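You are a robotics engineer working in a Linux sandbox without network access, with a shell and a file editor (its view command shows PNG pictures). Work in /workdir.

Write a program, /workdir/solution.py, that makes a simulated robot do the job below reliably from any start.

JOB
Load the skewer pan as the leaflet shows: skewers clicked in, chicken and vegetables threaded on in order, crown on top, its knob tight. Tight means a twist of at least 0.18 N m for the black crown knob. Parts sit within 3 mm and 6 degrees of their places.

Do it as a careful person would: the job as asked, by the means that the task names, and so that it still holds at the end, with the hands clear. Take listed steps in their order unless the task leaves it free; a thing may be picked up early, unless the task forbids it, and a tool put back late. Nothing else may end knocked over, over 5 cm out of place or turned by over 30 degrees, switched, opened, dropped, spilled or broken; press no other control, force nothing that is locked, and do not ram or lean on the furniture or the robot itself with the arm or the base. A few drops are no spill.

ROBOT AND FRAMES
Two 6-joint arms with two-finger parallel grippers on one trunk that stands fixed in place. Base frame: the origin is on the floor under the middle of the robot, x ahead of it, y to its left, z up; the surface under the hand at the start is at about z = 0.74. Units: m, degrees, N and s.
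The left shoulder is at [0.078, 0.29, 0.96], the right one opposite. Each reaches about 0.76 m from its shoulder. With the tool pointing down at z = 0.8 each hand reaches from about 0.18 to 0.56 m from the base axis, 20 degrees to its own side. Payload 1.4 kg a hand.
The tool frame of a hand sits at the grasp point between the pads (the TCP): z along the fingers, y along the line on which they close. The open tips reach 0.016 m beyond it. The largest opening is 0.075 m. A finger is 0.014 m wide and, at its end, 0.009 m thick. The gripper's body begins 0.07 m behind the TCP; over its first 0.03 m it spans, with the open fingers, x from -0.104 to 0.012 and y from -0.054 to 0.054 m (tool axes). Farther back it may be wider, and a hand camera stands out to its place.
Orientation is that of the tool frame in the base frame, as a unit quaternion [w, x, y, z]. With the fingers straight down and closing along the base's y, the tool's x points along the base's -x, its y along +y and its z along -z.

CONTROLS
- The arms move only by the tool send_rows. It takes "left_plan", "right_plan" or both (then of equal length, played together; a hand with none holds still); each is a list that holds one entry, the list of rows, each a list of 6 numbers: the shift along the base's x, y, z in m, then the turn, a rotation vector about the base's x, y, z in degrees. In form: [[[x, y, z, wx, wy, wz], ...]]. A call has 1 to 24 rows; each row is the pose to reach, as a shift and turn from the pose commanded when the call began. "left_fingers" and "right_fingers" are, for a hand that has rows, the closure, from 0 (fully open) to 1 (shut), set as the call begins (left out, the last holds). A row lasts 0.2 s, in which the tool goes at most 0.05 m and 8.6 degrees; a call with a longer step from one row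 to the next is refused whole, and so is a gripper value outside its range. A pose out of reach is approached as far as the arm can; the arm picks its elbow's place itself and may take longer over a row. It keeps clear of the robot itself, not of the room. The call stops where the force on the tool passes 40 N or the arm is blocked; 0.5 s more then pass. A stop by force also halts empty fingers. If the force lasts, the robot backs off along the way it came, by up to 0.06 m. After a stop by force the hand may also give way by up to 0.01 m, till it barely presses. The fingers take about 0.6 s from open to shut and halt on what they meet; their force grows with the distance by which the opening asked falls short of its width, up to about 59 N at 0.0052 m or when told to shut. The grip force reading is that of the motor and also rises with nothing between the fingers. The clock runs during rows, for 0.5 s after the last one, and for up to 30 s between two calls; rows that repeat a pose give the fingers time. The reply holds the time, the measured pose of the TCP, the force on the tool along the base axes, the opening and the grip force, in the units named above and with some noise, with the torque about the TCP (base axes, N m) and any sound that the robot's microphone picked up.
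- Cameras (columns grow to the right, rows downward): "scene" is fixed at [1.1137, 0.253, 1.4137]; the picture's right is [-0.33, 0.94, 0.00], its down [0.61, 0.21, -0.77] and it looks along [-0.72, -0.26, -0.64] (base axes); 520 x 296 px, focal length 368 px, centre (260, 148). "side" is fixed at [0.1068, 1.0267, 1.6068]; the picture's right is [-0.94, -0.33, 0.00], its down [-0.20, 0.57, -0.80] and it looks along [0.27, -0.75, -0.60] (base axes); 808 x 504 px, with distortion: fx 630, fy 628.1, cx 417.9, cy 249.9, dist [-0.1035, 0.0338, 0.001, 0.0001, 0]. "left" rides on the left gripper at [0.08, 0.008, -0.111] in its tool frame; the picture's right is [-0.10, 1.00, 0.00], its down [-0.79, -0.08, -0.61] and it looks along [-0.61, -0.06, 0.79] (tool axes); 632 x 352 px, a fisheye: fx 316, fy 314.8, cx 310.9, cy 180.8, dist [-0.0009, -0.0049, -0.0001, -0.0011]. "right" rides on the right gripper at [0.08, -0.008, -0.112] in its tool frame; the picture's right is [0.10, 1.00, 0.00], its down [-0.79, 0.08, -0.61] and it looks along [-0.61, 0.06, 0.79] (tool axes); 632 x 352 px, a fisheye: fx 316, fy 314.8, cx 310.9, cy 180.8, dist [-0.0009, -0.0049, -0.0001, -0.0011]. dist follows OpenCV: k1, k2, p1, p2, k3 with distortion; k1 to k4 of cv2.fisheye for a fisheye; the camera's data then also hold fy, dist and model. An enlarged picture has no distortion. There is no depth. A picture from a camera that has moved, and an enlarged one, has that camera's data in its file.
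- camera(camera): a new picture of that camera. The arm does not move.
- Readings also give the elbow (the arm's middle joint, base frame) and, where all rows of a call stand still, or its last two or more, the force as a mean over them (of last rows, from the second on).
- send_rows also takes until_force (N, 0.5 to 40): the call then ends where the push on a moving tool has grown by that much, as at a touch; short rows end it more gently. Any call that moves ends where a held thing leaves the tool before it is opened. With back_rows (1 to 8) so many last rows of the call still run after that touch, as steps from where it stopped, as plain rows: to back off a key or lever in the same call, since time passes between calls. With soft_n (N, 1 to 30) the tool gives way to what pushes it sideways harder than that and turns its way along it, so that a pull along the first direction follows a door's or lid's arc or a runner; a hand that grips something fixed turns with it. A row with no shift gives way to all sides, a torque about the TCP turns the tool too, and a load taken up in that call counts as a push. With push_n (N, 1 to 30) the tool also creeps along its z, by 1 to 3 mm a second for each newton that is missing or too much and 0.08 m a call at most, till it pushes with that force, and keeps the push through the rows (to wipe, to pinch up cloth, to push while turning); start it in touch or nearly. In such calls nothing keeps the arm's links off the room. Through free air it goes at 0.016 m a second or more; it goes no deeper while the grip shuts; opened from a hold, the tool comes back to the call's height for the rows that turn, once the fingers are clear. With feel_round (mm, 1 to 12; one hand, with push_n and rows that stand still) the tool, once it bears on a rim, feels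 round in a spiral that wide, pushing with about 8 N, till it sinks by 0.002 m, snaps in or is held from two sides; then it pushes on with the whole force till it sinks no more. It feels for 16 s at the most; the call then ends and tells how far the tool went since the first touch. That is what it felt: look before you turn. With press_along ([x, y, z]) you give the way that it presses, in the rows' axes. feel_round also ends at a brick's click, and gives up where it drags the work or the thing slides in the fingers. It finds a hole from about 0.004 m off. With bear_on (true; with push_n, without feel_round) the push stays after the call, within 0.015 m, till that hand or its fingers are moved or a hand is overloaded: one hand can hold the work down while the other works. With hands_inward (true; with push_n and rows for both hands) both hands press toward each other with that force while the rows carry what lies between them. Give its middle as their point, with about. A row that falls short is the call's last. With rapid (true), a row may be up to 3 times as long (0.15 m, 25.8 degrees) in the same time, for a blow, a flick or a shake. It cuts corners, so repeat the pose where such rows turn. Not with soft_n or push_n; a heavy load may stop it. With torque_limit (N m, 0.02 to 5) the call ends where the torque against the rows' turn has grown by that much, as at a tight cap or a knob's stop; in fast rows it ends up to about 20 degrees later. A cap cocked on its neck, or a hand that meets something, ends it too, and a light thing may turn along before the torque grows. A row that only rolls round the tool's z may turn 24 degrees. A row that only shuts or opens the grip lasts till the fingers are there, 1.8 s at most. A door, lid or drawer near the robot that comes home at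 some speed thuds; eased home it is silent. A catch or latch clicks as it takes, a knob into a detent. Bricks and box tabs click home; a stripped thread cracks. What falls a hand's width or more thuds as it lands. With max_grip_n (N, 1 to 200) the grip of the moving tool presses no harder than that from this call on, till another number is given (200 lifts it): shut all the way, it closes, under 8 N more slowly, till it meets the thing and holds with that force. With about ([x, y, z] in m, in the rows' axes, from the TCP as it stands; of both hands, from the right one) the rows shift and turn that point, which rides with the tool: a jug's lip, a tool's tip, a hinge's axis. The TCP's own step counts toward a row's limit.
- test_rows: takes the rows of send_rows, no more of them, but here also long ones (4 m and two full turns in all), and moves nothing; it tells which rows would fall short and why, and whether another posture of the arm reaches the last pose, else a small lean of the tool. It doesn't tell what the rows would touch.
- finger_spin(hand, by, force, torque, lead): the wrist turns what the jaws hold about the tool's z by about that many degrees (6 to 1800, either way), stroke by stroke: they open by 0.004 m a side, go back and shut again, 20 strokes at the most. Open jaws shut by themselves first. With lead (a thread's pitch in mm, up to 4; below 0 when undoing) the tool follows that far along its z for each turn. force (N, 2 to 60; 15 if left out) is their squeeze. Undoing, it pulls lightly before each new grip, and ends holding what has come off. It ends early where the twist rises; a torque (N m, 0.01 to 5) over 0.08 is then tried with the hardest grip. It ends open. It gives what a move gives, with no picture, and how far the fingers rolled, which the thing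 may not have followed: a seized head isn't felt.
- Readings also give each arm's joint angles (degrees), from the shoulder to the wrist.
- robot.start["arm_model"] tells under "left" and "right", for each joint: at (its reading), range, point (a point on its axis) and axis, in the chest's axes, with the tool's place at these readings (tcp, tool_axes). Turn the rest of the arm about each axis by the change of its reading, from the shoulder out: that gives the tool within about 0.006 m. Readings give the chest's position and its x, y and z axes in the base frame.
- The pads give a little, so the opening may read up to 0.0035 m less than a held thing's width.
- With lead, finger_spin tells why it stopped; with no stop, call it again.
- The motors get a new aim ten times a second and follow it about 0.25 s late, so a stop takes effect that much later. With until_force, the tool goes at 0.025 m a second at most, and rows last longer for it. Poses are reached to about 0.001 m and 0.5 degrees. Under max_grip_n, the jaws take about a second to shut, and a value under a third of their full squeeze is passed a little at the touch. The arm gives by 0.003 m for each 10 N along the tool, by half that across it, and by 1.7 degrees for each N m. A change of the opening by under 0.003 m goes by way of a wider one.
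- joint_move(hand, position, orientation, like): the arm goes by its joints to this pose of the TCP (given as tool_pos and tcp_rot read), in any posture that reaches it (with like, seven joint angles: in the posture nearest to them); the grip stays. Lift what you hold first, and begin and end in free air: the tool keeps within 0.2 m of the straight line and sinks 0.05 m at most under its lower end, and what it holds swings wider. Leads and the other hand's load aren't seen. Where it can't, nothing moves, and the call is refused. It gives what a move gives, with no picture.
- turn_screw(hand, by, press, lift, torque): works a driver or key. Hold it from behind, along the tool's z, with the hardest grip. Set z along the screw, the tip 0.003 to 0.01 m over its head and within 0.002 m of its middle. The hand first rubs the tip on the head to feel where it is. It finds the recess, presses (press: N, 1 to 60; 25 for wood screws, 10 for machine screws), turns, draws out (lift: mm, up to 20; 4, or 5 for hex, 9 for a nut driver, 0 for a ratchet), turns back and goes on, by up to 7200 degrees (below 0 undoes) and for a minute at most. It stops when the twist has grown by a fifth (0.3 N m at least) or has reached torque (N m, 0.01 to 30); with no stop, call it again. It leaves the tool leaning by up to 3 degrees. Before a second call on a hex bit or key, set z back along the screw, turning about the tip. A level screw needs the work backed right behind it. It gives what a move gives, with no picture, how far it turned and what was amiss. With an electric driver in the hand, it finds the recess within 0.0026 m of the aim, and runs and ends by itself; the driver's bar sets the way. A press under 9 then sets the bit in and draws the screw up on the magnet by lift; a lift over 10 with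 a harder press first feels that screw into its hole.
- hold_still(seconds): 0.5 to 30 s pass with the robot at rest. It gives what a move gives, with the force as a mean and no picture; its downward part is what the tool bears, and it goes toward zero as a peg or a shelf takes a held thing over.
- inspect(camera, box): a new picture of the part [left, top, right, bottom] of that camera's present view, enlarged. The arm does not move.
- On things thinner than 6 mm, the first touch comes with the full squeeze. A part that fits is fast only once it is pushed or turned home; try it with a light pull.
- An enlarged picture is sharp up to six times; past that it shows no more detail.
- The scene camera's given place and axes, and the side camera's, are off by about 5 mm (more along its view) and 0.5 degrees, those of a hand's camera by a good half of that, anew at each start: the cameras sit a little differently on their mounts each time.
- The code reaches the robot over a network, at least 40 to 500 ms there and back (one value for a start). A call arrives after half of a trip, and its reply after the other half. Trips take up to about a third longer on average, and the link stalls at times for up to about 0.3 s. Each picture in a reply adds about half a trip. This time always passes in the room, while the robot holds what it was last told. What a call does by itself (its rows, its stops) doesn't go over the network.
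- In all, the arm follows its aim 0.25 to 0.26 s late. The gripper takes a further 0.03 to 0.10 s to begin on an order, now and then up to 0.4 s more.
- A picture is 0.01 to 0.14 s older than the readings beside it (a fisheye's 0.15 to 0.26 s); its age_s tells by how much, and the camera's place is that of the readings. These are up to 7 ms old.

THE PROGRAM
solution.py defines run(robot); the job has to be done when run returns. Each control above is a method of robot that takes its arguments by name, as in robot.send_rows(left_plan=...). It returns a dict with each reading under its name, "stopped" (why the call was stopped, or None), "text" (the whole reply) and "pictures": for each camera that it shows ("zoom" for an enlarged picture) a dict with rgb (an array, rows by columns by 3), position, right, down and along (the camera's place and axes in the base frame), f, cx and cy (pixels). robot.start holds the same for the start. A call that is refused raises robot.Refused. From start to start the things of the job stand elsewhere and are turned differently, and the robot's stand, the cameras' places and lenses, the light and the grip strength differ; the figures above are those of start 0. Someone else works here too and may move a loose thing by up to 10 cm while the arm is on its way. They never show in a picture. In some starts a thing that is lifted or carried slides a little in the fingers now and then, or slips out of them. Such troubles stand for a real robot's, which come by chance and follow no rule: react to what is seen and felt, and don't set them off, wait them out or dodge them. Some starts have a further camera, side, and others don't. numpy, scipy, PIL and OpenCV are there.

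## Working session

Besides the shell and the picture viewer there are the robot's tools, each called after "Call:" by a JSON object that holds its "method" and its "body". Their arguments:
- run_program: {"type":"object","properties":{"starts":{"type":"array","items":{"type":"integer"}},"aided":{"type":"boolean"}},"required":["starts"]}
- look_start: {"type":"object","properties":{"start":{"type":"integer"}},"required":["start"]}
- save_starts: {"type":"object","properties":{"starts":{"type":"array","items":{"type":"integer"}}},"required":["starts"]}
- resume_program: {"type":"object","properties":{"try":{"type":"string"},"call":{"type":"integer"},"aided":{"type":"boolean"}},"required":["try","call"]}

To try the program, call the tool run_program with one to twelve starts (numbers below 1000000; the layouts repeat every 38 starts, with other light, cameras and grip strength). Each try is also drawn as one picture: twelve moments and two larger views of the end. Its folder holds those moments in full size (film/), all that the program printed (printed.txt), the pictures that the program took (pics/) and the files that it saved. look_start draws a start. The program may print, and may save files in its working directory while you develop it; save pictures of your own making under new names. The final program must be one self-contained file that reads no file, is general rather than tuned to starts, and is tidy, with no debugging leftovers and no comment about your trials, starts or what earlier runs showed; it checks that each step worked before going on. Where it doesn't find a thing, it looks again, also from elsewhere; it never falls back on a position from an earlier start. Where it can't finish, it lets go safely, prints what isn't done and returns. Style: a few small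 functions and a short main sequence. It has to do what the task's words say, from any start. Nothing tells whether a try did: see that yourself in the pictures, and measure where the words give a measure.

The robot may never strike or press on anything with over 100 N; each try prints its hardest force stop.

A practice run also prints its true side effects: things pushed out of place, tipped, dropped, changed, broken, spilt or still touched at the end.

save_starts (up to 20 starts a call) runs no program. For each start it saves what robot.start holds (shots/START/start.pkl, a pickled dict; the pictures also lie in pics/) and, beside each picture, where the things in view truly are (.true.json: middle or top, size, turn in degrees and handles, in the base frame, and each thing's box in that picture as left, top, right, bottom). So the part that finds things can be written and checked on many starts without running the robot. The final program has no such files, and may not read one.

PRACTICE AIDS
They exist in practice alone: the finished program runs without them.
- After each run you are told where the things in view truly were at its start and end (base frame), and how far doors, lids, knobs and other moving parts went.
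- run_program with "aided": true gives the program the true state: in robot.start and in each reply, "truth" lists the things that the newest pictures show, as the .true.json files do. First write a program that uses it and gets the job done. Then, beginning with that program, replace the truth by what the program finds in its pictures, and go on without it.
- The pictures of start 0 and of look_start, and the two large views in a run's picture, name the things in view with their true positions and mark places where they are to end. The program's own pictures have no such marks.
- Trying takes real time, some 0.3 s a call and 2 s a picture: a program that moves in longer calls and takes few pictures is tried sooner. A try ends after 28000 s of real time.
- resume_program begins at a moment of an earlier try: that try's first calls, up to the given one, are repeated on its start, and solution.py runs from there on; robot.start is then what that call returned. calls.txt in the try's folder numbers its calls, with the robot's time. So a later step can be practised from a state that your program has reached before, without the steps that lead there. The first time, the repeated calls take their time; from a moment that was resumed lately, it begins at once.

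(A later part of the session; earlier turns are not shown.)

```bash
cd /workdir; cat src/g_plan.py; cat src/dbg.py exp.py
```

```text
# ---------------------------------------------------------------- planning

EASY_REACH, PINCH = 0.51, 0.024
LEANS = (10, 15, 20, 5, 25, 0, 30, 35, -10, 40, 45, -20, -30, 50, -40)
# The edges of the box round the hand that the robot keeps away from its own body, in the tool frame.
GUARD = np.mgrid[0.021:1, -0.06:0.06:2j, -0.1:0.016:12j].reshape(3, -1).T


class Job:
    """The arms and what is known of the table."""

    def __init__(self, robot):
        self.right, self.left = Arm(robot, "right"), Arm(robot, "left")
        self.parts, self.stacks, self.mounted, self.surveys = [], [-1, -1, -1], [], 0
        self.current, self.sounds, self.places, self.botched = None, [[], [], []], [], []

    def attend(self, index):
        """Turn to a socket: what is heard from now on comes from its skewer."""
        self.current, self.right.heard = index, self.sounds[index]

    def clicked(self, index):
        return self.sounds[index][-1:] == ["snap"]

    def missing(self):
        """How many parts of each kind are still needed and not found."""
        needed = [layer[index] for index, count in enumerate(self.stacks) for layer in LAYERS[max(count, 0):]]
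        needed += ["skewer"] * self.stacks.count(-1) + [kind for kind in ("crown", "knob") if kind not in self.mounted]
        return Counter(needed) - Counter(part.kind for part in self.parts + [self.right.held] if part)

    def pan(self):
        return np.r_[self.right.state[15:17], TABLE], spin(self.right.state[17])

    def pan_shape(self, eye):
        return pan_shape(eye, self.stacks, "crown" in self.mounted)

    def socket(self, index):
        pos, rot = self.pan()
        return pos + rot @ SOCKETS[index] + UP * SOCKET_TOP

    def next_seat(self, index):
        return self.socket(index) + UP * (COLLAR + PIECE * self.stacks[index])

    def loose(self, *kinds):
        return [part for part in self.parts if part.kind in kinds]

    def on_table(self, points):
        """Which of the points lie between places where parts have been seen."""
        return Delaunay(self.places).find_simplex(points[..., :2]) >= 0

    def off_board(self, points):
        """How far the points are outside the board's edge."""
        for board in self.loose("board"):
            beyond = np.abs((points - board.pos) @ board.rot)[..., :2] - BOARD[:2]
            return length(np.maximum(beyond, 0)) + np.minimum(beyond.max(-1), 0)
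        return np.ones(points.shape[:-1])

    def columns(self, without=None):
        """Rows of x, y, top and radius: upright cylinders that enclose everything but the one part or stack."""
        pos, rot = self.pan()
        columns = [(pos + rot @ [reach, 0, RIM], radius) for reach, radius in PAN_DISCS]
        columns += [(pos + UP * STUD_TOP, 0.006)] + [(arm.base + UP * 1.05, 0.06) for arm in (self.left, self.right)]
        for index, count in enumerate(self.stacks):
            columns += [(self.socket(index) + UP * SKEWER * (count >= 0), 0.006), (self.socket(index), 0.011)]
            if count > 0 and index != without:
                columns.append((self.socket(index) + UP * (COLLAR + PIECE * count), 0.025))
        columns += [column for part in self.parts if part is not without for column in part.columns()]
        return np.array([[*top, radius] for top, radius in columns])


@lru_cache
def hand_points(gap):
    """Points on the fingers, the body, the motor and the camera, in the tool frame."""
    points = []
    for z in np.linspace(-0.06, 0.016, 9):
        width = np.interp(z, [-0.052, -0.04, -0.02, 0, 0.016], [0.1, 0.07, 0.04, 0.02, 0.007])
        for y in gap / 2, gap / 2 + np.interp(z, [-0.06, 0, 0.016], [0.026, 0.011, 0.007]):
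            points += [(x, side * y, z) for x in np.linspace(-width, 0.007, int(width / 0.009) + 2) for side in (-1, 1)]
    body = np.mgrid[-0.104:0.01:15j, -0.042:0.042:11j, -0.087:-0.067:2j].reshape(3, -1).T
    motor = [ring(np.array([-0.044, 0, z]), 0.032, 12)[:, 0] for z in (-0.11, -0.14, -0.17)]
    stalk = line([-0.01, 0, -0.114], [0.08, 0, -0.114], 11)[:, 0]
    camera = np.mgrid[0.074:0.104:4j, -0.022:0.022:6j, -0.138:-0.106:2j].reshape(3, -1).T
    return np.vstack([points, body, *motor, stalk, camera])


def clearance(pos, rot, gap, columns, sight=None):
    """How far the hand stays from the cylinders, from the robot's beam and, but for the fingertips, from the table.

    With sight, a point, the cylinders must also keep clear of the camera's view of it.
    """
    local = hand_points(gap)
    points = local @ rot.T + pos
    x, _, z = np.vstack([points, GUARD @ rot.T + pos]).T
    beam = np.hypot(np.maximum(x - BEAM[0], 0), np.maximum(np.maximum(BEAM[1] - z, z - BEAM[2]), 0)).min()
    room = min(np.interp(beam, [0.014, 0.024, 0.04], [0, 0.003, 0.015]), points[local[:, 2] < -0.03, 2].min() - TABLE - 0.008)
    if sight is not None:
        lens = pos + rot @ [0.08, 0, -0.112]
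        points = np.vstack([points, np.linspace(lens, sight + 0.04 * unit(lens - sight), 20) + UP * 0.01])
    near = columns[length(columns[:, :2] - pos[:2]) < 0.19 + columns[:, 3]].T[..., None]
    x, y, z = points.T
    return np.maximum(np.hypot(x - near[0], y - near[1]) - near[3], z - near[2]).min(initial=room)


def grasp_point(part, rot):
    """Where the TCP takes hold of a part; of a skewer so far down that the camera still sees its foot."""
    depth = np.interp(lean_of(rot), [20, 30, 40], [0.053, 0.06, 0.075])
    height = {"skewer": SKEWER - depth, "crown": 0.016, "knob": 0.0185}.get(part.kind, PIECE / 2)
    return part.pos + part.rot[:, 2] * height - PADS * rot[:, 2]


def opening_for(part):
    return min(2 * part.size()[0] + 0.024, OPENING)


def approach(arm, part, rot):
    """The poses on the way to a part: to look at it, above it, and at it."""
    grasp, top = grasp_point(part, rot), part.middle()[2] + part.extent()
    above = grasp + way_out(rot) * (top + 0.035 - grasp[2])
    return [viewpoint(arm, part.pos + UP * 0.02, rot, top + 0.06, 18), (above, rot), (grasp, rot)]


def taking(job, arm, part):
    """A leg is a function that gives for an attitude the poses to reach and the room that they leave.

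    This one takes a part: squarely, with no finger on the board's edge, and not in a way that has failed before.
    """
    def leg(rot):
        poses, gap = approach(arm, part, rot), opening_for(part)
        rooms = [np.interp(abs(rot[:, 1] @ part.rot[:, 2]), [0.13, 0.25, 0.45], [0.015, 0.004, 0])]
        rooms += [0.002 for axes in botched if np.trace(axes.T @ rot) > 2.85]
        if job.off_board(part.pos) > 0.015:
            tips = poses[2][0] + np.array([[0, gap / 2 + 0.005, 0.012], [0, -gap / 2 - 0.005, 0.012]]) @ rot.T
            rooms.append(max(job.off_board(tips).min() - 0.004, 0.004))
        return poses, min(rooms + [clearance(*pose, gap, columns) for pose in poses[::2] if min(rooms) > 0])

    columns = job.columns(without=part)
    botched = [rot for pos, rot in job.botched if length((pos - part.pos) * FLAT) < 0.025]
    return leg


def putting(job, part, seat, top, without=None):
    """The leg that brings a part down on a seat, with the TCP coming from the height top, and the seat in view."""
    def leg(rot):
        pos = grasp_point(Part(part.kind, seat), rot)
        poses = [(at_height(pos, top), rot), (pos, rot)]
        poses += [swung(seat, *pose, angle) for pose in poses for angle in (-30, 35) if part.kind == "knob"]
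        room = clearance(pos, rot, opening_for(part) - 0.004, columns, seat)
        steepness = np.interp(lean_of(rot), [-20, -5, 30, 45], [0.006, 0.015, 0.015, 0.005])
        return poses, min(room, steepness)

    columns = job.columns(without)
    return leg


def towing(job, side, shift, twist):
    """The leg that pinches the pan's rim, on one side of the hand's heading, and moves the pan."""
    def leg(rot):
        middle = job.pan()[0]
        pos = middle + side * 0.098 * rot[:, 1] + UP * 0.013 - PADS * rot[:, 2]
        last = swung(middle + shift, pos + shift, rot, twist)
        room = min(clearance(pos, rot, PINCH, columns[1:]), clearance(*last, PINCH, loose))
        return [(pos, rot), (pos + UP * 0.06, rot), last, (last[0] + UP * 0.04, last[1])], room

    columns = job.columns()
    loose = columns[length(columns[:, :2] - job.pan()[0][:2]) > 0.101]
    return leg


def pressing(job, index):
    """The leg that takes the skewer in a socket by its upper end."""
    def leg(rot):
        pos = job.socket(index) + UP * (SKEWER - 0.024) - PADS * rot[:, 2]
        return [(pos, rot), (pos + UP * 0.06, rot)], clearance(pos, rot, PINCH, others)

    columns = job.columns()
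    others = columns[(length(columns[:, :2] - job.socket(index)[:2]) > 0.005) | (columns[:, 3] > 0.01)]
    return leg


def best_heading(arm, point, lean, leg):
    """Of the attitudes with this lean, the one in which a leg is roomiest and well within reach; and its rating."""
    rated, best = [], (0.0, None)
    for swerve in np.arange(-105, 120, 15) - bearing(point - arm.base) % 15:
        rot = attitude(bearing(point - arm.base) + swerve, lean)
        poses, room = leg(rot)
        rated.append((min(room, 0.015) * (1 - 0.002 * abs(swerve)), swerve, rot, poses))
    for rating, _, rot, poses in sorted(rated, reverse=True):
        if rating > best[0]:
            postures = list(takewhile(lambda q: q is not None, (arm.solve(*pose, arm.middle) for pose in poses)))
            rating *= len(postures) == len(poses) and np.interp(min(q[2] for q in postures), [34, 54], [0.2, 1])
            best = (rating, rot) if rating > best[0] else best
    return best


def plan(arm, *stages, leans=LEANS):
    """The rating and the first attitude of the best way through stages, each a point and a leg.

    All stages lean alike, so that a part stays level. The attitude is None if there is no way.
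    """
    best = 0.0005, None
    for lean in leans:
        found = []
        for point, leg in stages:
            if best[0] < 0.011 and all(rating > 1.15 * best[0] for rating, _ in found):
                found.append(best_heading(arm, point, lean, leg))
        if found and (rating := min(rating for rating, _ in found)) > 1.15 * best[0]:
            best = rating, found[0][1]
    return best


def room_at(points, columns):
    """How far each point is from the nearest cylinder, seen from above."""
    return (length(points[..., None, :2] - columns[:, :2]) - columns[:, 3]).min(-1, initial=1.0)


def free_spots(job, part, goal, avoid=np.zeros((0, 4))):
    """Some places near a goal where the part can be laid flat."""
    grid = np.mgrid[BEAM[0] + 0.08:0.7:0.01, -0.5:0.5:0.01, TABLE:1].reshape(3, -1).T
    radius = 0.07 if part.kind == "crown" else 0.025
    room = room_at(grid, np.vstack([job.columns(part), avoid])) - radius
    usable, spots = (room > 0.02) & (np.abs(job.off_board(grid)) > radius + 0.012) & job.on_table(grid), []
    for spot in grid[usable][np.argsort((length(grid - goal) - 2 * np.minimum(room, 0.05))[usable])]:
        if len(spots) < 8 and all(length(spot - other) > 0.04 for other in spots):
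            spots.append(spot + UP * BOARD[2] * (job.off_board(spot) < 0))
    return spots


def pan_track(job, shift, twist):
    """Cylinders that cover the ground which the pan and its handle sweep, in the order of the move."""
    pos, rot = job.pan()
    return np.array([[*(pos + shift * share + spin(twist * share) @ rot[:, 0] * reach), radius]
                     for share in np.linspace(0.2, 1, 7) for reach, radius in PAN_DISCS])


def remoteness(job, shift, twist):
    """How far beyond easy reach the pan would be after a move; a socket behind the post makes it worse."""
    out = (job.pan()[0] + shift - job.right.base) * FLAT
    aside = (job.right.state[17] + twist + bearing(SOCKETS[0]) - bearing(out) + 60) % 120 - 60
    return max(length(out) + 0.07 * (1 - abs(aside) / 60) - EASY_REACH, 0)


def pan_move(job):
    """The best shift and twist that bring the pan within easy reach, and the small parts that lie in its way."""
    pos, small = job.pan()[0], job.loose("knob", *FOOD)
    fixed = np.array([[*top, radius] for part in job.loose("block", "crown") for top, radius in part.columns()]).reshape(-1, 4)
    options = [(remoteness(job, ORIGIN, 0) - 0.015, 0, ORIGIN, 0, [])]
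    ways = towards(bearing(job.right.base - pos) + np.arange(-75, 76, 7.5))
    shifts = (np.arange(0, 0.22, 0.01)[:, None, None] * ways).reshape(-1, 3)
    for shift, twist in product(shifts[job.on_table(pos + shifts + 0.05 * unit(shifts))], range(-45, 46, 15)):
        cost = remoteness(job, shift, twist) + 0.05 * length(shift) + 0.0002 * abs(twist)
        if cost < min(options)[0]:
            track = pan_track(job, shift, twist)
            if (np.minimum(room_at(track, fixed), job.off_board(track[:, :3])) - track[:, 3]).min() > 0.008:
                blockers = [part for part in small
                            if min(room_at(part.pos, track), room_at(part.pos, track[-4:]) - 0.015) < part.size()[0] + 0.012]
                options.append((cost + 0.012 * len(blockers), len(options), shift, twist, blockers))
    return min(options)[2:]

# ---- dev only
import pickle,os
np.set_printoptions(suppress=True,linewidth=220,precision=1,floatmode='fixed')
_N=[0]
def overlay(view,shape,pos,rot,im=None,col=(0,255,0)):
    sc=2 if view.fisheye is not None else 1
    if im is None:
        im=cv2.resize(view.rgb[:,:,::-1],None,fx=sc,fy=sc,interpolation=cv2.INTER_CUBIC)
        m=cv2.resize(view.clear,None,fx=sc,fy=sc,interpolation=cv2.INTER_NEAREST)<.5;im[m]=(im[m]*[1,.75,.75]).astype(np.uint8)
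    px=view.pixels(shape((view.pos-pos)@rot)[:,0]@rot.T+pos)
    for u,v in np.clip((px+.5)*sc-.5,-99,1999): cv2.circle(im,(int(u*16),int(v*16)),18,col,-1,cv2.LINE_AA,4)
    return im
def trace(tag,view,shape,pos,rot,support):
    _N[0]+=1;im=overlay(view,shape,pos,rot);cv2.putText(im,'%d %s %.2f'%(_N[0],tag,support),(5,25),0,.8,(0,255,255),2)
    cv2.imwrite(OUT+'t%03d_%s.jpg'%(_N[0],tag),im,[cv2.IMWRITE_JPEG_QUALITY,85])
    print('  [%d]'%_N[0],tag,'%.2f'%support,pos*1000,np.degrees(turn_of(rot)))
OUT=''
def show(A,tag='',p=None,R=None):
    r=A.reply;h=A.side;a,b=A.pose()
    print(tag,'t',r['clock'],*(['err',(a-p)*1000] if p is not None else ['p',a*1000]),*([np.degrees(turn_of(b@R.T))] if R is not None else []),'F',r[h+'_wrist_force'],'gap',A.gap,sounds(r))
def sounds(r): return [l for l in r['text'].split('\n') if l.strip() and not l.startswith(('left_','right_','clock','chest','truth','taken','stops so far','left joints','right joints')) and 'cx and cy' not in l and 'picture' not in l and 'pics/' not in l]
def things(r,name): return [t for t in r.get('truth',[]) if name in t['name']]
def pan_truth(r):
    pan=things(r,'pan')[0];y=np.radians(pan['yaw']);return np.array([*(np.array(pan['centre'][:2])-0.0335*np.array([np.cos(y),np.sin(y)])),0.74]),pan['yaw']
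LOG=[]
class Spy:
    n=0
    def __init__(s,robot): s.r=robot;s.start=robot.start;s.Refused=robot.Refused;s.last=robot.start;Spy.me=s
    def __getattr__(s,k):
        f=getattr(s.r,k)
        def g(**kw):
            r=f(**kw);Spy.n+=1
            if r.get('truth'): s.last=r;TRUE.update({(t['name'],round(t['centre'][0],2),round(t['centre'][1],2)):t for t in r['truth']})
            if sounds(r): print('   SOUND',Spy.n,sounds(r))
            return r
        return g
_look=Arm.look
def _look2(s,*a,**k):
    v=_look(s,*a,**k);v.n=Spy.n;LOG.append(dict(n=Spy.n,zoom=bool(a),side=s.side,pos=v.pos,axes=v.axes,tool=s.pose(),gap=s.gap,q=s.links(),state=s.state.copy(),cov=s.cov.copy(),truth=Spy.me.last.get('truth')))
    pickle.dump(LOG,open(OUT+'views.pkl','wb'));return v
Arm.look=_look2
def trace_arm(A,tag,p=None,R=None): show(A,'  '+tag,p,R)
def trace_hold(A,seat):
    p,r=A.pose();print('  hold t',A.reply['clock'],'off',offset(A,seat)*1000,'tilt',(r@A.held.rot[:,2])[:2]*57.3,'in hand',A.held.pos*1000,'F',A.reply[A.side+'_wrist_force'],'gap',A.gap)
def true_parts(robot):
    """Parts from the start's truth (aided experiments)."""
    T=robot.start['truth'];out=[]
    for t in T:
        c=np.array(t['centre']);k=t['name'].split()[0]
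        if k in FOOD: out.append(Part(k,c-UP*.011))
        if 'crown' in t['name']: out.append(Part('crown',at_height(c-.0155*towards(t['yaw']+90),TABLE),spin(t['yaw'])))
    sk=[np.array(t['centre']) for t in T if 'steel' in t['name']]
    a,b=sorted(sk,key=lambda p:-p[1])[:2];out.append(Part('block',at_height(b,TABLE),spin(bearing(a-b)-90)))
    out+=[Part('skewer',at_height(p,TABLE+BLOCK_TOP)) for p in (a,b,2*b-a)]
    return out
def calib(job,A,robot):
    robot.camera(camera='scene');c,yaw=pan_truth(robot.last)
    A.state[15:]=[*c[:2],yaw];A.cov[15:,15:]=np.diag([.01,.01,3])**2
    rad=bearing(c-A.base)
    for h,l,z in ((0,10,1.0),(-45,0,.97),(-15,30,1.0),(45,0,.97),(15,20,1.08)):
        for more in range(0,40,5):
            p,r=viewpoint(A,c+UP*.03,attitude(rad+h,l+more),z);q=A.solve(p,r,A.middle)
            if q is not None and length((p-A.base)*FLAT)>.17: A.swing(q);ok=sight_pan(job, A, A.look());break
    print(ok,A.state[:6],A.state[6:12]*1000,np.degrees(A.state[12:15]),(A.state[15:17]-c[:2])*1000,A.state[17]-yaw)
def lh(r): return (round(np.degrees(np.arcsin(-r[2,0]))),round(bearing(-r[:,0]))) if r is not None else None
def trace_plan(tag,rots): print('plan',tag,[lh(r) for r in rots])
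def trace_peaks(ch,shape,best): print('  peaks',getattr(getattr(shape,'__self__',0),'kind','pan'),[(np.round(ch.points[c][:2],2).tolist(),round(float(best[c]),2)) for c in ch.peaks(best,.15,3)])
def trace_tint(t,odds): print('  tint',t*100,{k[:3]:round(float(v),1) for k,v in odds.items()})
def trace_parts(job):
    T=list(TRUE.values());out=[]
    for p in job.parts:
        d=[length((np.array(t['centre'])-p.pos)*FLAT) for t in T if p.kind in t['name']]
        out.append('%s %.2f t%d %s'%(p.kind[:4],p.support,p.tilt(),'%d'%(min(d)*1000) if d else np.round(p.pos[:2]*1000)))
    print('PARTS',len(out),out)
    pickle.dump(dict(parts=[(p.kind,p.pos,p.rot,p.support) for p in job.parts],states=(job.left.state,job.right.state)),open(OUT+'survey%d.pkl'%(1+sum(f.startswith('survey') for f in os.listdir(OUT or '.'))),'wb'))
TRUE={}
_print=print
def print(*a):
    with open(OUT+'log.txt','a') as f: _print(*a,file=f)
def run(robot):
    robot=Spy(robot);job=Job(robot);R=job.right
    find_pan(job);job.places=[[0,-1],[1,-1],[1,1],[0,1]]
    for mv in (ORIGIN,45,[]),(np.array([-.03,-.03,0]),0,[]),(np.array([0,.03,0]),-30,[]),(np.array([.02,0,0]),45,[]):
        globals()['pan_move']=lambda job:mv
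        try: draw_pan(job)
        except Trouble as t: print(t);withdraw(job);find_pan(job)
    park(R)
```

```bash
cd /workdir; cat src/h_move.py src/i_survey.py
```

```text
# ---------------------------------------------------------------- handling

HANDOVER = np.array([0.33, 0.02, TABLE])
SQUEEZE = {"skewer": 200, "knob": 30}


def raised(arm, pos, rot, height):
    """Joint angles high above a pose, clear of the robot and leaning more if the reach requires it."""
    out = (pos - arm.base) * FLAT
    pos = at_height(arm.base + unit(out) * max(length(out), 0.25), max(height, pos[2]))
    for more in range(0, 70, 4):
        lean = turn(np.cross(unit(out), UP) * np.radians(more))
        q = arm.solve(pos - unit(out) * 0.0004 * more, lean @ rot, arm.middle, margin=3.0)
        if q is not None:
            return q
    raise Trouble("the %s arm does not reach over %s" % (arm.side, np.round(pos, 2)))


def travel(arm, pos, rot):
    """Go to a pose over the top of everything on the table."""
    height = 1.0 if arm.held and arm.held.kind == "skewer" else 0.97
    end = arm.solve(pos, rot, arm.middle, margin=0.0)
    if end is None:
        raise Trouble("the %s arm does not reach %s" % (arm.side, np.round(pos, 2)))
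    arm.swing(raised(arm, *arm.pose(), height), raised(arm, pos, rot, height), end)


def park(arm):
    outward = np.sign(arm.base[1]) * (50 if arm.side == "left" else 20)
    pos = arm.base + 0.28 * towards(outward) + UP
    if length(arm.pose()[0] - pos) > 0.03:
        travel(arm, pos, attitude(outward, 0))


def carry(job, arm, pos, rot):
    """Bring the held part to a pose, low over the table for as far as that way is clear."""
    (start, axes), path, radius = arm.pose(), [arm.links()], max(radius for _, radius in arm.held.columns())
    foot = start + axes @ arm.held.middle() - UP * arm.held.extent(axes)
    way, swing, lift = (pos - start) * FLAT, turn_of(rot @ axes.T), UP * (TABLE + 0.055 - foot[2])
    columns = job.columns() + [0, 0, 0, 0.02]
    count = int(max(length(way) / 0.035, np.degrees(length(swing)) / 6.5)) + 1
    for share in np.arange(1, count + 1) / count if abs(lift[2]) < 0.03 and arm.held.kind != "skewer" else []:
        pose = start + way * share + lift, turn(swing * share) @ axes
        room = room_at(foot + way * share, columns[columns[:, 2] > TABLE + 0.043]) - radius
        if min(room, clearance(*pose, arm.gap, columns)) < 0.01 or (q := arm.solve(*pose, path[-1])) is None:
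            break
        path.append(q)
    if len(path) > 1:
        arm.follow(eased(path))
    if len(path) > count:
        arm.go(pos, rot)
    else:
        travel(arm, pos, rot)


def grasp(job, arm, part, rot):
    """Look at a part, bring the fingers round it and close them; a way that fails is kept in mind."""
    def miss(shift, tilt, least=0.35):
        """See the part anew, unless the beam hides it; how far the hand is from where it should take it."""
        view = arm.look(part.pos + UP * 0.018, 0.07 if part.kind == "crown" else 0.045 + shift)
        hidden = lean_of(rot) < 0 and not view.shows(part.pos + UP * 0.018)
        if not hidden and not (measure(view, part, shift, tilt) and part.support > least):
            raise Trouble("the %s is not where it was" % part.kind)
        trace_arm(arm, "grasp", grasp_point(part, rot), rot)
        return arm.pose()[0] - grasp_point(part, rot)

    park(job.left if arm is job.right else job.right)
    arm.opening = opening_for(part)
    job.botched.append((part.pos, rot))
    travel(arm, *approach(arm, part, rot)[0])
    miss(0.007, 6 if part.kind in FOOD else 2, 0.45)
    arm.go(*approach(arm, part, rot)[1])
    for _ in range(3):
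        arm.lower(grasp_point(part, rot) + way_out(rot) * 0.01, rot)
        left = miss(0.003, 2)
        if length(left - way_out(rot) * left[2]) < 0.0025:
            break
    for deeper in 0.001, 0.005:
        arm.go(grasp_point(part, rot) - way_out(rot) * deeper, rot, step=0.005, free=False)
        if (left := miss(0.002, 2))[2] < 0.003:
            break
    if length(left) > 0.009:
        raise Trouble("the fingers do not get round the %s" % part.kind)
    arm.grip(0, max_grip_n=SQUEEZE.get(part.kind, 45))
    if not grips(arm, part):
        arm.grip(opening_for(part))
        raise Trouble("the fingers have missed the %s" % part.kind)
    pos, axes = arm.pose()
    aside = (grasp_point(part, axes) - pos) @ axes * [0, 1, 0]
    arm.held = Part(part.kind, (part.pos - pos) @ axes - aside, axes.T @ part.rot)
    arm.held.support = 0.7


def take(job, arm, part, rot):
    """Grasp a part, lift it and make sure that it has come along."""
    grasp(job, arm, part, rot)
    job.parts.remove(part)
    arm.go(arm.pose()[0] + (UP if part.kind == "skewer" else way_out(rot)) * 0.035, rot, step=0.012)
    trace_arm(arm, "lifted")
    if not grips(arm, part):
        raise Trouble("the %s has not come along" % part.kind)
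    job.botched.pop()


def grips(arm, part):
    """Whether the opening is that of fingers which hold the part."""
    return max(2 * part.size()[0] - 0.009, 0.002) < arm.gap < 2 * part.size()[0] + 0.006


def holding(arm, pos, rot):
    """The pose of the tool that gives the held part this position with the tool turned so."""
    return pos - rot @ arm.held.pos, rot


def upright(job, arm, rot):
    """The nearest attitude in which the held part stands upright, the crown with its eyelets over the skewers."""
    axis = rot @ arm.held.rot[:, 2]
    rot = turn(unit(np.cross(axis, UP)) * np.arccos(min(axis[2], 1))) @ rot
    twist = bearing(job.pan()[1][:, 0]) - bearing(rot @ arm.held.rot[:, 0])
    return spin((twist + 60) % 120 - 60) @ rot if arm.held.kind == "crown" else rot


def offset(arm, seat):
    pos, rot = arm.pose()
    return pos + rot @ arm.held.pos - seat


def check(job, arm, close=True):
    """See the held part and the pan in one picture; tells whether the pan was seen."""
    view = arm.look(offset(arm, -UP * 0.005), 0.07 if arm.held.kind == "crown" else 0.05) if close else arm.look()
    measure_held(arm, view)
    return sight_pan(job, arm, view, 0.0003 if close else 0.002)


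def line_up(job, spot, rot, tolerance):
    """Bring the held part to hover just over spot(); returns the attitude in which it is upright there."""
    arm = job.right
    for height in [0.014] + [0.008] * 5:
        if length(turn_of(upright(job, arm, rot) @ rot.T)) > np.radians(15):
            raise Trouble("the %s has turned in the fingers" % arm.held.kind)
        rot = upright(job, arm, rot)
        arm.lower(*holding(arm, spot() + UP * height, rot))
        if not check(job, arm) and not check(job, arm, close=False):
            raise Trouble("the pan is not where it was")
        trace_hold(arm, spot())
        if height < 0.01 and length(offset(arm, spot()) * FLAT) < tolerance:
            break
    return rot


def slip_on(job, seat, rot, entry, depth, tolerance, home=lambda rot: True):
    """Line the held part up over seat() and lower it; it meets its counterpart at entry, and is in after depth.

    home(rot) then makes it fast and tells whether that worked. Returns the attitude of the tool.
    """
    arm = job.right
    carry(job, arm, *holding(arm, seat() + UP * (entry + 0.034), rot))
    if not check(job, arm, close=False):
        raise Trouble("the pan is not where it was")
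    for aside in np.outer([0, 1, -1, 0, 2, -2], unit(rot[:, 0] * FLAT) * tolerance):
        rot = line_up(job, lambda: seat() + aside + UP * entry, rot, tolerance)
        arm.go(*holding(arm, seat() + aside + UP * (entry - depth - 0.004), rot), step=0.0042, free=False)
        check(job, arm)
        trace_hold(arm, seat() + UP * entry)
        if offset(arm, seat())[2] < entry - depth / 2 and length(offset(arm, seat()) * FLAT) < 0.0035 and home(rot):
            return rot
        arm.go(arm.pose()[0] + UP * (entry + 0.015 - offset(arm, seat())[2]), rot, step=0.008, free=False)
    raise Trouble("the %s does not go on" % arm.held.kind)


def press(arm, pos, rot, force):
    arm.follow(arm.straight(pos, rot)[-1:] * 2, push=force, free=False)


def clutch(job, *legs):
    """Take hold of the pan or of a skewer in it by the best of these legs, whose first pose is the hold.

    Returns the attitude of the tool, or None if there is no way.
    """
    arm = job.right
    _, rot, leg = max(((*plan(arm, (job.pan()[0], leg)), leg) for leg in legs), key=lambda option: option[0])
    if rot is not None:
        trace_plan("clutch %.1f" % (_ * 1000), [rot])
        park(job.left)
        arm.opening = PINCH
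        travel(arm, leg(rot)[0][0][0] + UP * 0.06, rot)
        if not sight_pan(job, arm, arm.look(), 0.002):
            raise Trouble("the pan is not where it was")
        pos = leg(rot)[0][0][0]
        arm.go(pos + UP * 0.03, rot)
        arm.go(pos, rot, step=0.006, free=False)
        trace_arm(arm, "clutch", pos, rot)
        if length(arm.pose()[0] - pos) > 0.008:
            raise Trouble("the fingers are in the way of something")
        arm.grip(0, max_grip_n=200)
    return rot


def let_go(arm):
    """Ease off and open the fingers where they are."""
    arm.follow([arm.links()], free=False)
    arm.grip(min(arm.gap + 0.022, OPENING))
    arm.held = None


def rise(arm, height):
    """Go straight up, as far towards that height as the arm reaches."""
    pos, rot = arm.pose()
    for z in np.arange(height, pos[2], -0.01):
        if arm.solve(at_height(pos, z), rot, margin=0.0) is not None:
            return arm.go(at_height(pos, z), rot, step=0.025)


def set_down(job, arm, spot, rot):
    """Put the held part down on a spot; if it is tilted, it tips flat as the fingers open."""
    held = arm.held
    pos = spot + UP * held.extent(rot) - rot @ held.middle()
    carry(job, arm, pos + UP * 0.04, rot)
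    arm.lower(pos + way_out(rot) * 0.01, rot)
    arm.go(pos - UP * 0.002, rot, step=0.005, free=False)
    part = Part(held.kind, at_height(offset(arm, ORIGIN), spot[2]), spin(bearing(arm.pose()[1] @ held.rot[:, 0])))
    let_go(arm)
    job.parts.append(part)
    rise(arm, TABLE + 0.08)


def put_aside(job, arm, spots=()):
    """Lay the held part flat on one of these spots, or else on any free one."""
    spots = list(spots) + free_spots(job, arm.held, HANDOVER) + free_spots(job, arm.held, arm.pose()[0] * FLAT)
    for spot, tilt in product(spots, (7, 20, 38)):
        leans = [lean for lean in LEANS if arm.held.tilt(attitude(0, lean)) < tilt]
        _, rot = plan(arm, (spot, putting(job, arm.held, spot, TABLE + 0.08)), leans=leans)
        if rot is not None:
            trace_plan("put " + str(spot * 1000), [rot])
            return set_down(job, arm, spot, rot)
    raise Trouble("there is no room to put the %s down" % arm.held.kind)


def shift_part(job, parts, spots):
    """Carry whichever of the parts either hand takes best to one of spots(part); tells whether that could be done."""
    options = [(*plan(arm, (part.pos, taking(job, arm, part))), arm, part) for part in parts for arm in (job.left, job.right)]
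    for _, rot, arm, part in sorted(options, key=lambda option: -option[0]):
        if rot is not None and (goals := spots(part)):
            trace_plan("pass " + arm.side, [rot])
            take(job, arm, part, rot)
            put_aside(job, arm, goals)
            return True
    return False


# ---------------------------------------------------------------- surveying

# Places of the left hand (x, y), its heading and its lean; the right hand's are mirrored.
OVERLOOKS = [(0.48, 0.28, -110, -25), (0.42, 0.08, -110, -20), (0.32, 0.2, -100, -25), (0.36, 0.42, -90, -25),
             (0.48, 0.12, 90, -25)]


def overlooks(job, arm):
    """Take the camera over its half of the table, from other places in each survey, and yield the views."""
    side = np.sign(arm.base[1])
    for x, y, heading, lean in OVERLOOKS:
        pos = np.array([x, side * y, 1.05]) + 0.05 * min(job.surveys, 1) * towards(110.0 * job.surveys)
        arm.swing(raised(arm, *arm.pose(), 1.0), raised(arm, pos, attitude(side * heading, lean), 1.05))
        yield overview(arm)


def overview(arm):
    view = arm.look()
    if arm.held:
        hide_held(arm, view)
    return view


def calibrate(job, arm):
    """Learn from several views of the pan where the hand and its camera truly are; returns the views that show it."""
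    arm.cov[:15, :15] += 0.2 * arm.first_cov[:15, :15]
    middle, views = np.r_[arm.state[15:17], TABLE], []
    for swerve, lean, height in (0, 10, 1.02), (-45, 0, 1.0), (-15, 30, 1.02), (45, 0, 1.0), (15, 20, 1.08), (0, 15, 1.0):
        poses = (viewpoint(arm, middle + UP * 0.03, attitude(bearing(middle - arm.base) + swerve, lean + more), height)
                 for more in range(0, 50, 5))
        postures = (arm.solve(pos, rot, arm.middle) for pos, rot in poses if length((pos - arm.base) * FLAT) > 0.2)
        q = next((q for q in postures if q is not None), None)
        if q is not None:
            arm.swing(raised(arm, *arm.pose(), 0.99), q)
            view = overview(arm)
            if arm is job.right and not views and (found := spot_pan(job, view, middle)):
                arm.expect_pan(*found, 0.04)
            if (arm is job.left or views or found) and sight_pan(job, arm, view):
                views.append(view)
    arm.calibrated |= len(views) > 2
    return views


def find_pan(job):
    """Search for the pan, calibrate the right arm by it and tell by the handle which socket is which."""
    park(job.left)
    arm = job.right
    views = calibrate(job, arm) if arm.calibrated else []
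    if len(views) < 3 and (found := next(filter(None, (spot_pan(job, view) for view in overlooks(job, arm))), None)):
        arm.expect_pan(*found, 0.04)
        views = calibrate(job, arm)
    if len(views) < 3:
        raise Trouble("the pan is not found")
    pos, rot = job.pan()
    votes = [sum(locate(view, handle_shape, pos, rot @ spin(third), [0.002] * 3 + [0.1, 0.1, 1])[2] for view in views)
             for third in (0, 120, 240)]
    trace_arm(job.right, "votes %s" % np.round(votes, 1))
    arm.state[17] += 120 * np.argmax(np.add(votes, [max(job.stacks) >= 0, 0, 0]))


def scan(job, arm):
    """Look over one half of the table for loose parts."""
    park(job.left if arm is job.right else job.right)
    if not arm.calibrated:
        arm.expect_pan(*job.pan(), 0.002)
        travel(arm, arm.base + [0.25, -0.15, 1.04], attitude(-35, 10))
        calibrate(job, arm)
    for view in overlooks(job, arm):
        for index, count in enumerate(job.stacks):
            if count > 0:
                view.hide(np.vstack([ring(job.socket(index) + UP * z, 0.028, 12)[:, 0] for z in (0, 0.005 + PIECE * count)]))
        if min(job.stacks) < len(LAYERS):
            spot_food(job, arm, view)
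        for kind in HARDWARE:
            if kind not in job.mounted:
                spot_hardware(job, arm, view, kind)
        spot_skewers(job, arm, view)


def piece_seated(job, index):
    """Whether the next piece of a skewer is seen in its place."""
    piece, seat = Part(LAYERS[job.stacks[index]][index], job.next_seat(index)), job.next_seat(index)
    view = job.right.look(seat + UP * 0.015, 0.045)
    seen = measure(view, piece, 0.002, 2) and piece.support > 0.45 and length(piece.pos - seat) < 0.005
    trace_arm(job.right, "seated %s %.2f %s" % (seen, piece.support, (piece.pos - seat) * 1000))
    return seen


def visit(job, point):
    """Take the right hand's camera to several views of a point in the pan, pausing at each."""
    arm = job.right
    for swerve in 0, -40, 40:
        poses = (viewpoint(arm, point, attitude(bearing(point - arm.base) + swerve, lean), 0.95) for lean in range(0, 50, 5))
        for pose in islice((pose for pose in poses if arm.solve(*pose, arm.middle) is not None), 1):
            travel(arm, *pose)
            if sight_pan(job, arm, arm.look(), 0.001):
                yield


def review(job, index):
    """See what has come of the unfinished work at a socket."""
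    if job.stacks[index] > 0 or job.stacks[index] == 0 and job.clicked(index):
        job.stacks[index] += job.stacks[index] < len(LAYERS) and any(
            piece_seated(job, index) for _ in visit(job, job.next_seat(index)))
    elif any(skewer_at(job.right, job.socket(index)) for _ in visit(job, job.socket(index))):
        job.stacks[index] = 0
    else:
        job.stacks[index], job.sounds[index][:] = -1, []


def survey(job):
    """Find the pan, free the hands and find all the loose parts anew."""
    find_pan(job)
    if job.right.held and job.right.held.kind == "skewer":
        return
    if job.current is not None and not job.right.held:
        review(job, job.current)
    job.current = None
    for arm in job.right, job.left:
        if arm.held:
            put_aside(job, arm)
    job.parts = job.loose("board")
    for count, arm in enumerate([job.right, job.left] * 2):
        if job.missing() or count == 1 and min(job.stacks) < len(LAYERS):
            job.surveys += count == 2
            scan(job, arm)
    job.places += [job.pan()[0][:2]] + [part.pos[:2] for part in job.parts]
    trace_parts(job)
```

```bash
cd /workdir; cat src/j_steps.py
```

```text
# ---------------------------------------------------------------- the steps of the leaflet

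TIGHT = 0.26


def draw_pan(job):
    """Draw and turn the pan by its rim, so that the right arm reaches all sockets well, as far as there is room."""
    arm, (shift, twist, blockers) = job.right, pan_move(job)
    if length(shift) + abs(twist) == 0:
        return
    track = pan_track(job, shift, twist) + [0, 0, 0, 0.01]
    if not all(shift_part(job, [part], lambda part: free_spots(job, part, part.pos, track)) for part in blockers):
        return
    if (rot := clutch(job, *[towing(job, side, shift, twist) for side in (-1, 1)])) is None:
        return
    middle, pos = job.pan()[0], arm.pose()[0]
    for share in 0.34, 0.67, 1:
        goal, axes = swung(middle + share * shift, pos + share * shift, rot, share * twist)
        arm.go(goal, axes, step=0.01, free=False)
    trace_arm(arm, "drag", goal, axes)
    arm.go(goal + (goal - arm.pose()[0]) * FLAT, axes, step=0.01, free=False)
    trace_arm(arm, "drag", goal, axes)
    let_go(arm)
    arm.expect_pan(job.pan()[0] + shift + arm.pose()[0] - goal, spin(twist) @ job.pan()[1], 0.01)
    rise(arm, TABLE + 0.2)
    trace_arm(arm, "expected %s %.1f" % (job.pan()[0] * 1000, arm.state[17]))
    find_pan(job)
    trace_arm(arm, "found %s %.1f" % (job.pan()[0] * 1000, arm.state[17]))


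def make_room(job):
    """Move away the parts near the pan that could not be taken well once it is loaded."""
    loaded, pos = copy(job), job.pan()[0]
    loaded.stacks = [len(LAYERS)] * 3
    for part in job.loose("knob", *FOOD):
        ratings = (plan(arm, (part.pos, taking(loaded, arm, part)))[0] for arm in (job.right, job.left))
        if length((part.pos - pos) * FLAT) < 0.2 and all(rating < 0.005 for rating in ratings):
            shift_part(job, [part], lambda part: free_spots(job, part, part.pos, np.array([[*pos, 0.15]])))


def route(job, part, seat, leg):
    """The rating and the attitude of the best way for the right hand to take a part and bring it to the seat."""
    arm, first = job.right, taking(job, job.right, part)

    def both(rot):
        twist = job.right.state[17] - bearing(part.rot[:, 0])
        swerve = bearing(-rot[:, 0]) + twist - bearing(seat - arm.base)
        (poses, room), (more, space) = first(rot), leg(spin(twist - 120 * round(swerve / 120)) @ rot)
        return poses + more, min(room, space)

    stages = [(part.pos, both)] if part.kind == "crown" else [(part.pos, first), (seat, leg)]
    return plan(arm, *stages, leans=LEANS if part.tilt() < 9 else [])


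def handovers(job, part, seat, leg, least):
    """The free spots from which the right hand could bring the part to the seat with more than the least rating."""
    others = copy(job)
    others.parts = [other for other in job.parts if other is not part]
    rated = [(route(others, Part(part.kind, spot), seat, leg)[0], spot) for spot in free_spots(job, part, HANDOVER)]
    return [spot for rating, spot in sorted(rated, key=lambda option: -round(option[0], 3)) if rating > least]


def fetch(job, kind, seat, top, without=None):
    """Get a part of this kind into the right hand; returns the attitude in which to bring it to the seat.

    A part that lies out of reach, tilted or awkwardly is first moved to a better spot.
    """
    arm = job.right
    for attempt in range(6):
        leg = putting(job, Part(kind, seat), seat, top, without)
        if arm.held:
            rot = best_heading(arm, seat, 0, lambda rot: leg(upright(job, arm, rot)))[1]
            if rot is not None:
                trace_plan("deliver", [upright(job, arm, rot)])
                return upright(job, arm, rot)
            if kind == "skewer":
                raise Trouble("the skewer cannot be brought to its socket")
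            put_aside(job, arm)
        routes = [(*route(job, part, seat, leg), part) for part in job.loose(kind)]
        rating, rot, part = max(routes, key=lambda option: option[0], default=(0, None, None))
        awkward = kind != "skewer" and (rot is None or attempt == 0 and rating < 0.6 * plan(arm, (seat, leg))[0])
        if awkward and shift_part(job, job.loose(kind), lambda part: handovers(job, part, seat, leg, 1.4 * rating)):
            continue
        if rot is None:
            break
        trace_plan(kind + " %.1f" % (rating * 1000), [rot])
        take(job, arm, part, rot)
    raise Trouble("no %s is found within reach" % kind)


def latch(job, index, pos, rot):
    """Press a skewer down, harder and harder, until it snaps in; tells whether it has."""
    for force in 3, 6, 10, 14:
        if not job.clicked(index):
            press(job.right, pos, rot, force)
    return job.clicked(index)


def click_in(job, index):
    """Bring a skewer to its socket, unless one stands in it, and click it in."""
    arm, seat = job.right, lambda: job.socket(index)
    if job.stacks[index] < 0:
        rot = fetch(job, "skewer", seat(), TABLE + 0.175)
        job.attend(index)
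        slip_on(job, seat, rot, SPIGOT, 0.012, 0.0013, lambda rot: latch(job, index, *holding(arm, seat(), rot)))
        job.stacks[index] = 0
    else:
        job.attend(index)
        if (rot := clutch(job, pressing(job, index))) is None:
            raise Trouble("the loose skewer is out of reach")
        latch(job, index, arm.pose()[0], rot)
    let_go(arm)
    rise(arm, TABLE + 0.185)
    if not job.clicked(index):
        raise Trouble("the skewer is not latched")


def thread(job, index):
    """Put the next piece on a skewer and take it down as far as there is room for the hand."""
    arm, seat = job.right, lambda: job.next_seat(index)
    kind, entry = LAYERS[job.stacks[index]][index], SKEWER - COLLAR - PIECE * job.stacks[index]
    rot = fetch(job, kind, seat() + UP * (entry - 0.04), TABLE + 0.195, index)
    job.attend(index)
    rot = slip_on(job, seat, rot, entry, 0.01, 0.0015)
    columns, height = job.columns(index), entry - 0.02
    while height > 0.006 and clearance(*holding(arm, seat() + UP * (height - 0.003), rot), arm.gap + 0.022, columns) > 0.003:
        height -= 0.003
    trace_arm(arm, "drop %.3f" % height)
    arm.go(*holding(arm, seat() + UP * height, rot), step=0.012, free=False)
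    let_go(arm)
    seated = piece_seated(job, index)
    rise(arm, TABLE + 0.185)
    if not seated and not any(piece_seated(job, index) for _ in visit(job, seat())):
        raise Trouble("the %s is not seen in its place" % kind)
    job.stacks[index] += 1


def put_crown(job):
    def settle(rot):
        press(arm, *holding(arm, seat(), rot), 2)
        check(job, arm)
        trace_hold(arm, seat())
        return offset(arm, seat())[2] < 0.003

    arm, seat = job.right, lambda: job.pan()[0] + UP * SHOULDER
    rot = fetch(job, "crown", seat(), TABLE + 0.205)
    slip_on(job, seat, rot, STUD_TOP - SHOULDER, 0.016, 0.0012, settle)
    job.mounted.append("crown")
    let_go(arm)
    rise(arm, TABLE + 0.2)


def arc(arm, axis, pos, rot, first, last):
    """Joint angles that swing a pose about the vertical through a point; None if they are out of reach."""
    path = [arm.middle]
    for angle in np.linspace(first, last, int(abs(last - first) / 7) + 2):
        path.append(arm.solve(*swung(axis, pos, rot, angle), path[-1], margin=2.0))
        if path[-1] is None:
            return None
    return path[1:]


def start_knob(job):
    """Set the knob on the stud and turn it until its thread holds against a light pull."""
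    def catch(rot):
        pos = holding(arm, seat() + UP * THREAD, rot)[0]
        press(arm, pos, rot, 2)
        trace_hold(arm, seat())
        path = next(filter(None, (arc(arm, seat(), pos, rot, 0, -angle) for angle in (60, 45, 30))), [arm.links()])
        arm.follow(path, push=2.0, free=False)
        low = arm.pose()[0][2]
        trace_hold(arm, seat())
        arm.follow(arm.straight(arm.pose()[0] + UP * 0.009, arm.pose()[1], 0.004), free=False)
        trace_hold(arm, seat())
        return arm.pose()[0][2] < low + 0.004

    arm, seat = job.right, lambda: job.pan()[0] + UP * (SHOULDER + HUB)
    rot = fetch(job, "knob", seat(), TABLE + 0.21)
    slip_on(job, seat, spin(30) @ rot, STUD_TOP - SHOULDER - HUB, 0.0045, 0.001, catch)
    job.mounted.append("knob")
    let_go(arm)
    rise(arm, TABLE + 0.21)


def knob_height(job, view):
    """How far the knob on the stud is above the crown."""
    seat = job.pan()[0] + UP * (SHOULDER + HUB)
    fits = [locate(view, knob_shape, seat + UP * 0.003, spin(angle), [0.0002, 0.0002, 0.004, 0.1, 0.1, 8])
            for angle in (0, 20, 40)]
    pos, rot, support = max(fits, key=lambda found: found[2])
    trace("knob", view, knob_shape, pos, rot, support)
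    if support < 0.4:
        raise Trouble("the knob is not seen on the stud")
    return pos[2] - seat[2]


def turn_knob(arm, path):
    """Grip the knob, turn it along a path a little at a time and let go; tells whether it has resisted enough."""
    arm.grip(0, max_grip_n=SQUEEZE["knob"])
    if not grips(arm, Part("knob", ORIGIN)):
        raise Trouble("the fingers have missed the knob")
    twists = []
    for first in range(1, len(path), 3):
        arm.follow(path[first:first + 3], push=1.0, free=False)
        axis = arm.pose()[1][:, 2]
        twist = (-axis @ arm.reply[arm.side + "_torque"] - arm.friction[5] * STIFFNESS[5]) / -axis[2]
        twists.append(twist)
        if twist > TIGHT:
            break
    trace_arm(arm, "stroke %s %s" % (np.array(twists) * 100, arm.friction * 100))
    let_go(arm)
    return twist > TIGHT


def tighten(job):
    """Turn the knob down, stroke by stroke, until it sits on the crown and is tight."""
    def stroke(first, last, height):
        seat = job.pan()[0] + UP * (SHOULDER + HUB + height)
        return arc(arm, seat, grasp_point(Part("knob", seat), rot), rot, first, last)

    arm, height, tight = job.right, THREAD, False
    heading = bearing(job.pan()[0] - arm.base)
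    for half, lean in product((90, 60, 30), range(0, 55, 5)):
        rot = attitude(heading, lean)
        if stroke(half, -half, 0.03) and stroke(half, -half, 0):
            break
    else:
        raise Trouble("the knob is out of reach")
    trace_plan("tighten %d" % half, [rot])
    arm.opening = 0.05
    travel(arm, *arm.pose(stroke(half, half, 0.03)[0]))
    for _ in range(1500 // half):
        view = arm.look(job.pan()[0] + UP * 0.16, 0.08)
        if not sight_pan(job, arm, view, 0.002):
            raise Trouble("the pan is not where it was")
        height = max(knob_height(job, view), 0)
        trace_arm(arm, "knob height %.1f pan %.1f" % (height * 1000, arm.state[17]))
        if tight and height < 0.0015:
            job.mounted.append("tight")
            return rise(arm, TABLE + 0.22)
        arm.go(*arm.pose(stroke(half, half, height)[0]), step=0.012, free=False)
        tight = turn_knob(arm, stroke(half, -half, height))
        arm.follow(stroke(bearing(-arm.pose()[1][:, 0] @ spin(heading)), half, height), free=False)
    raise Trouble("the knob does not get tight")


# ---------------------------------------------------------------- main sequence

def steps_left(job):
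    """The steps that are still to do, in the leaflet's order: a name, a function and its further arguments.

    Of the three sockets the farthest comes first, so that the hand need not reach past the others.
    """
    order = sorted(range(3), key=lambda index: (job.stacks[index], -length(job.socket(index) - job.right.base)))
    steps = [("skewer %d" % (index + 1), click_in, index) for index in order if not job.clicked(index) and not job.mounted]
    steps += [("%s on skewer %d" % (kinds[index], index + 1), thread, index) for layer, kinds in enumerate(LAYERS)
              for index in order if job.stacks[index] <= layer]
    return steps + [step for step in (("crown", put_crown), ("knob", start_knob), ("tight", tighten))
                    if step[0] not in job.mounted]


def withdraw(job):
    """Take the hands up, open unless they carry something."""
    for arm in job.left, job.right:
        if not (arm.held and grips(arm, arm.held)) and arm.opening == 0:
            let_go(arm)
        rise(arm, TABLE + 0.22)


def take_stock(job):
    withdraw(job)
    survey(job)
    if not job.right.held and not job.mounted:
        draw_pan(job)
        make_room(job)


def clear_hands(job):
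    for action in withdraw, lambda job: [put_aside(job, arm) for arm in (job.left, job.right) if arm.held], lambda job: [park(arm) for arm in (job.left, job.right)]:
        try:
            action(job)
        except (Trouble, job.right.robot.Refused) as trouble:
            print("While clearing the hands:", trouble)


def run(robot):
    robot = Spy(robot)
    job, setbacks = Job(robot), Counter()
    while steps_left(job) and setbacks[len(steps_left(job))] < 5:
        try:
            take_stock(job)
            while steps_left(job):
                name, step, *arguments = steps_left(job)[0]
                print("STEP", name, job.right.reply["clock"])
                step(job, *arguments)
                job.current = None
        except (Trouble, robot.Refused) as trouble:
            print("TROUBLE Looking again, as", trouble)
            setbacks[len(steps_left(job))] += 1
            job.surveys += 1
    clear_hands(job)
    print("Not done: " + ", ".join(step[0] for step in steps_left(job)) if steps_left(job) else "The pan is loaded.")
```

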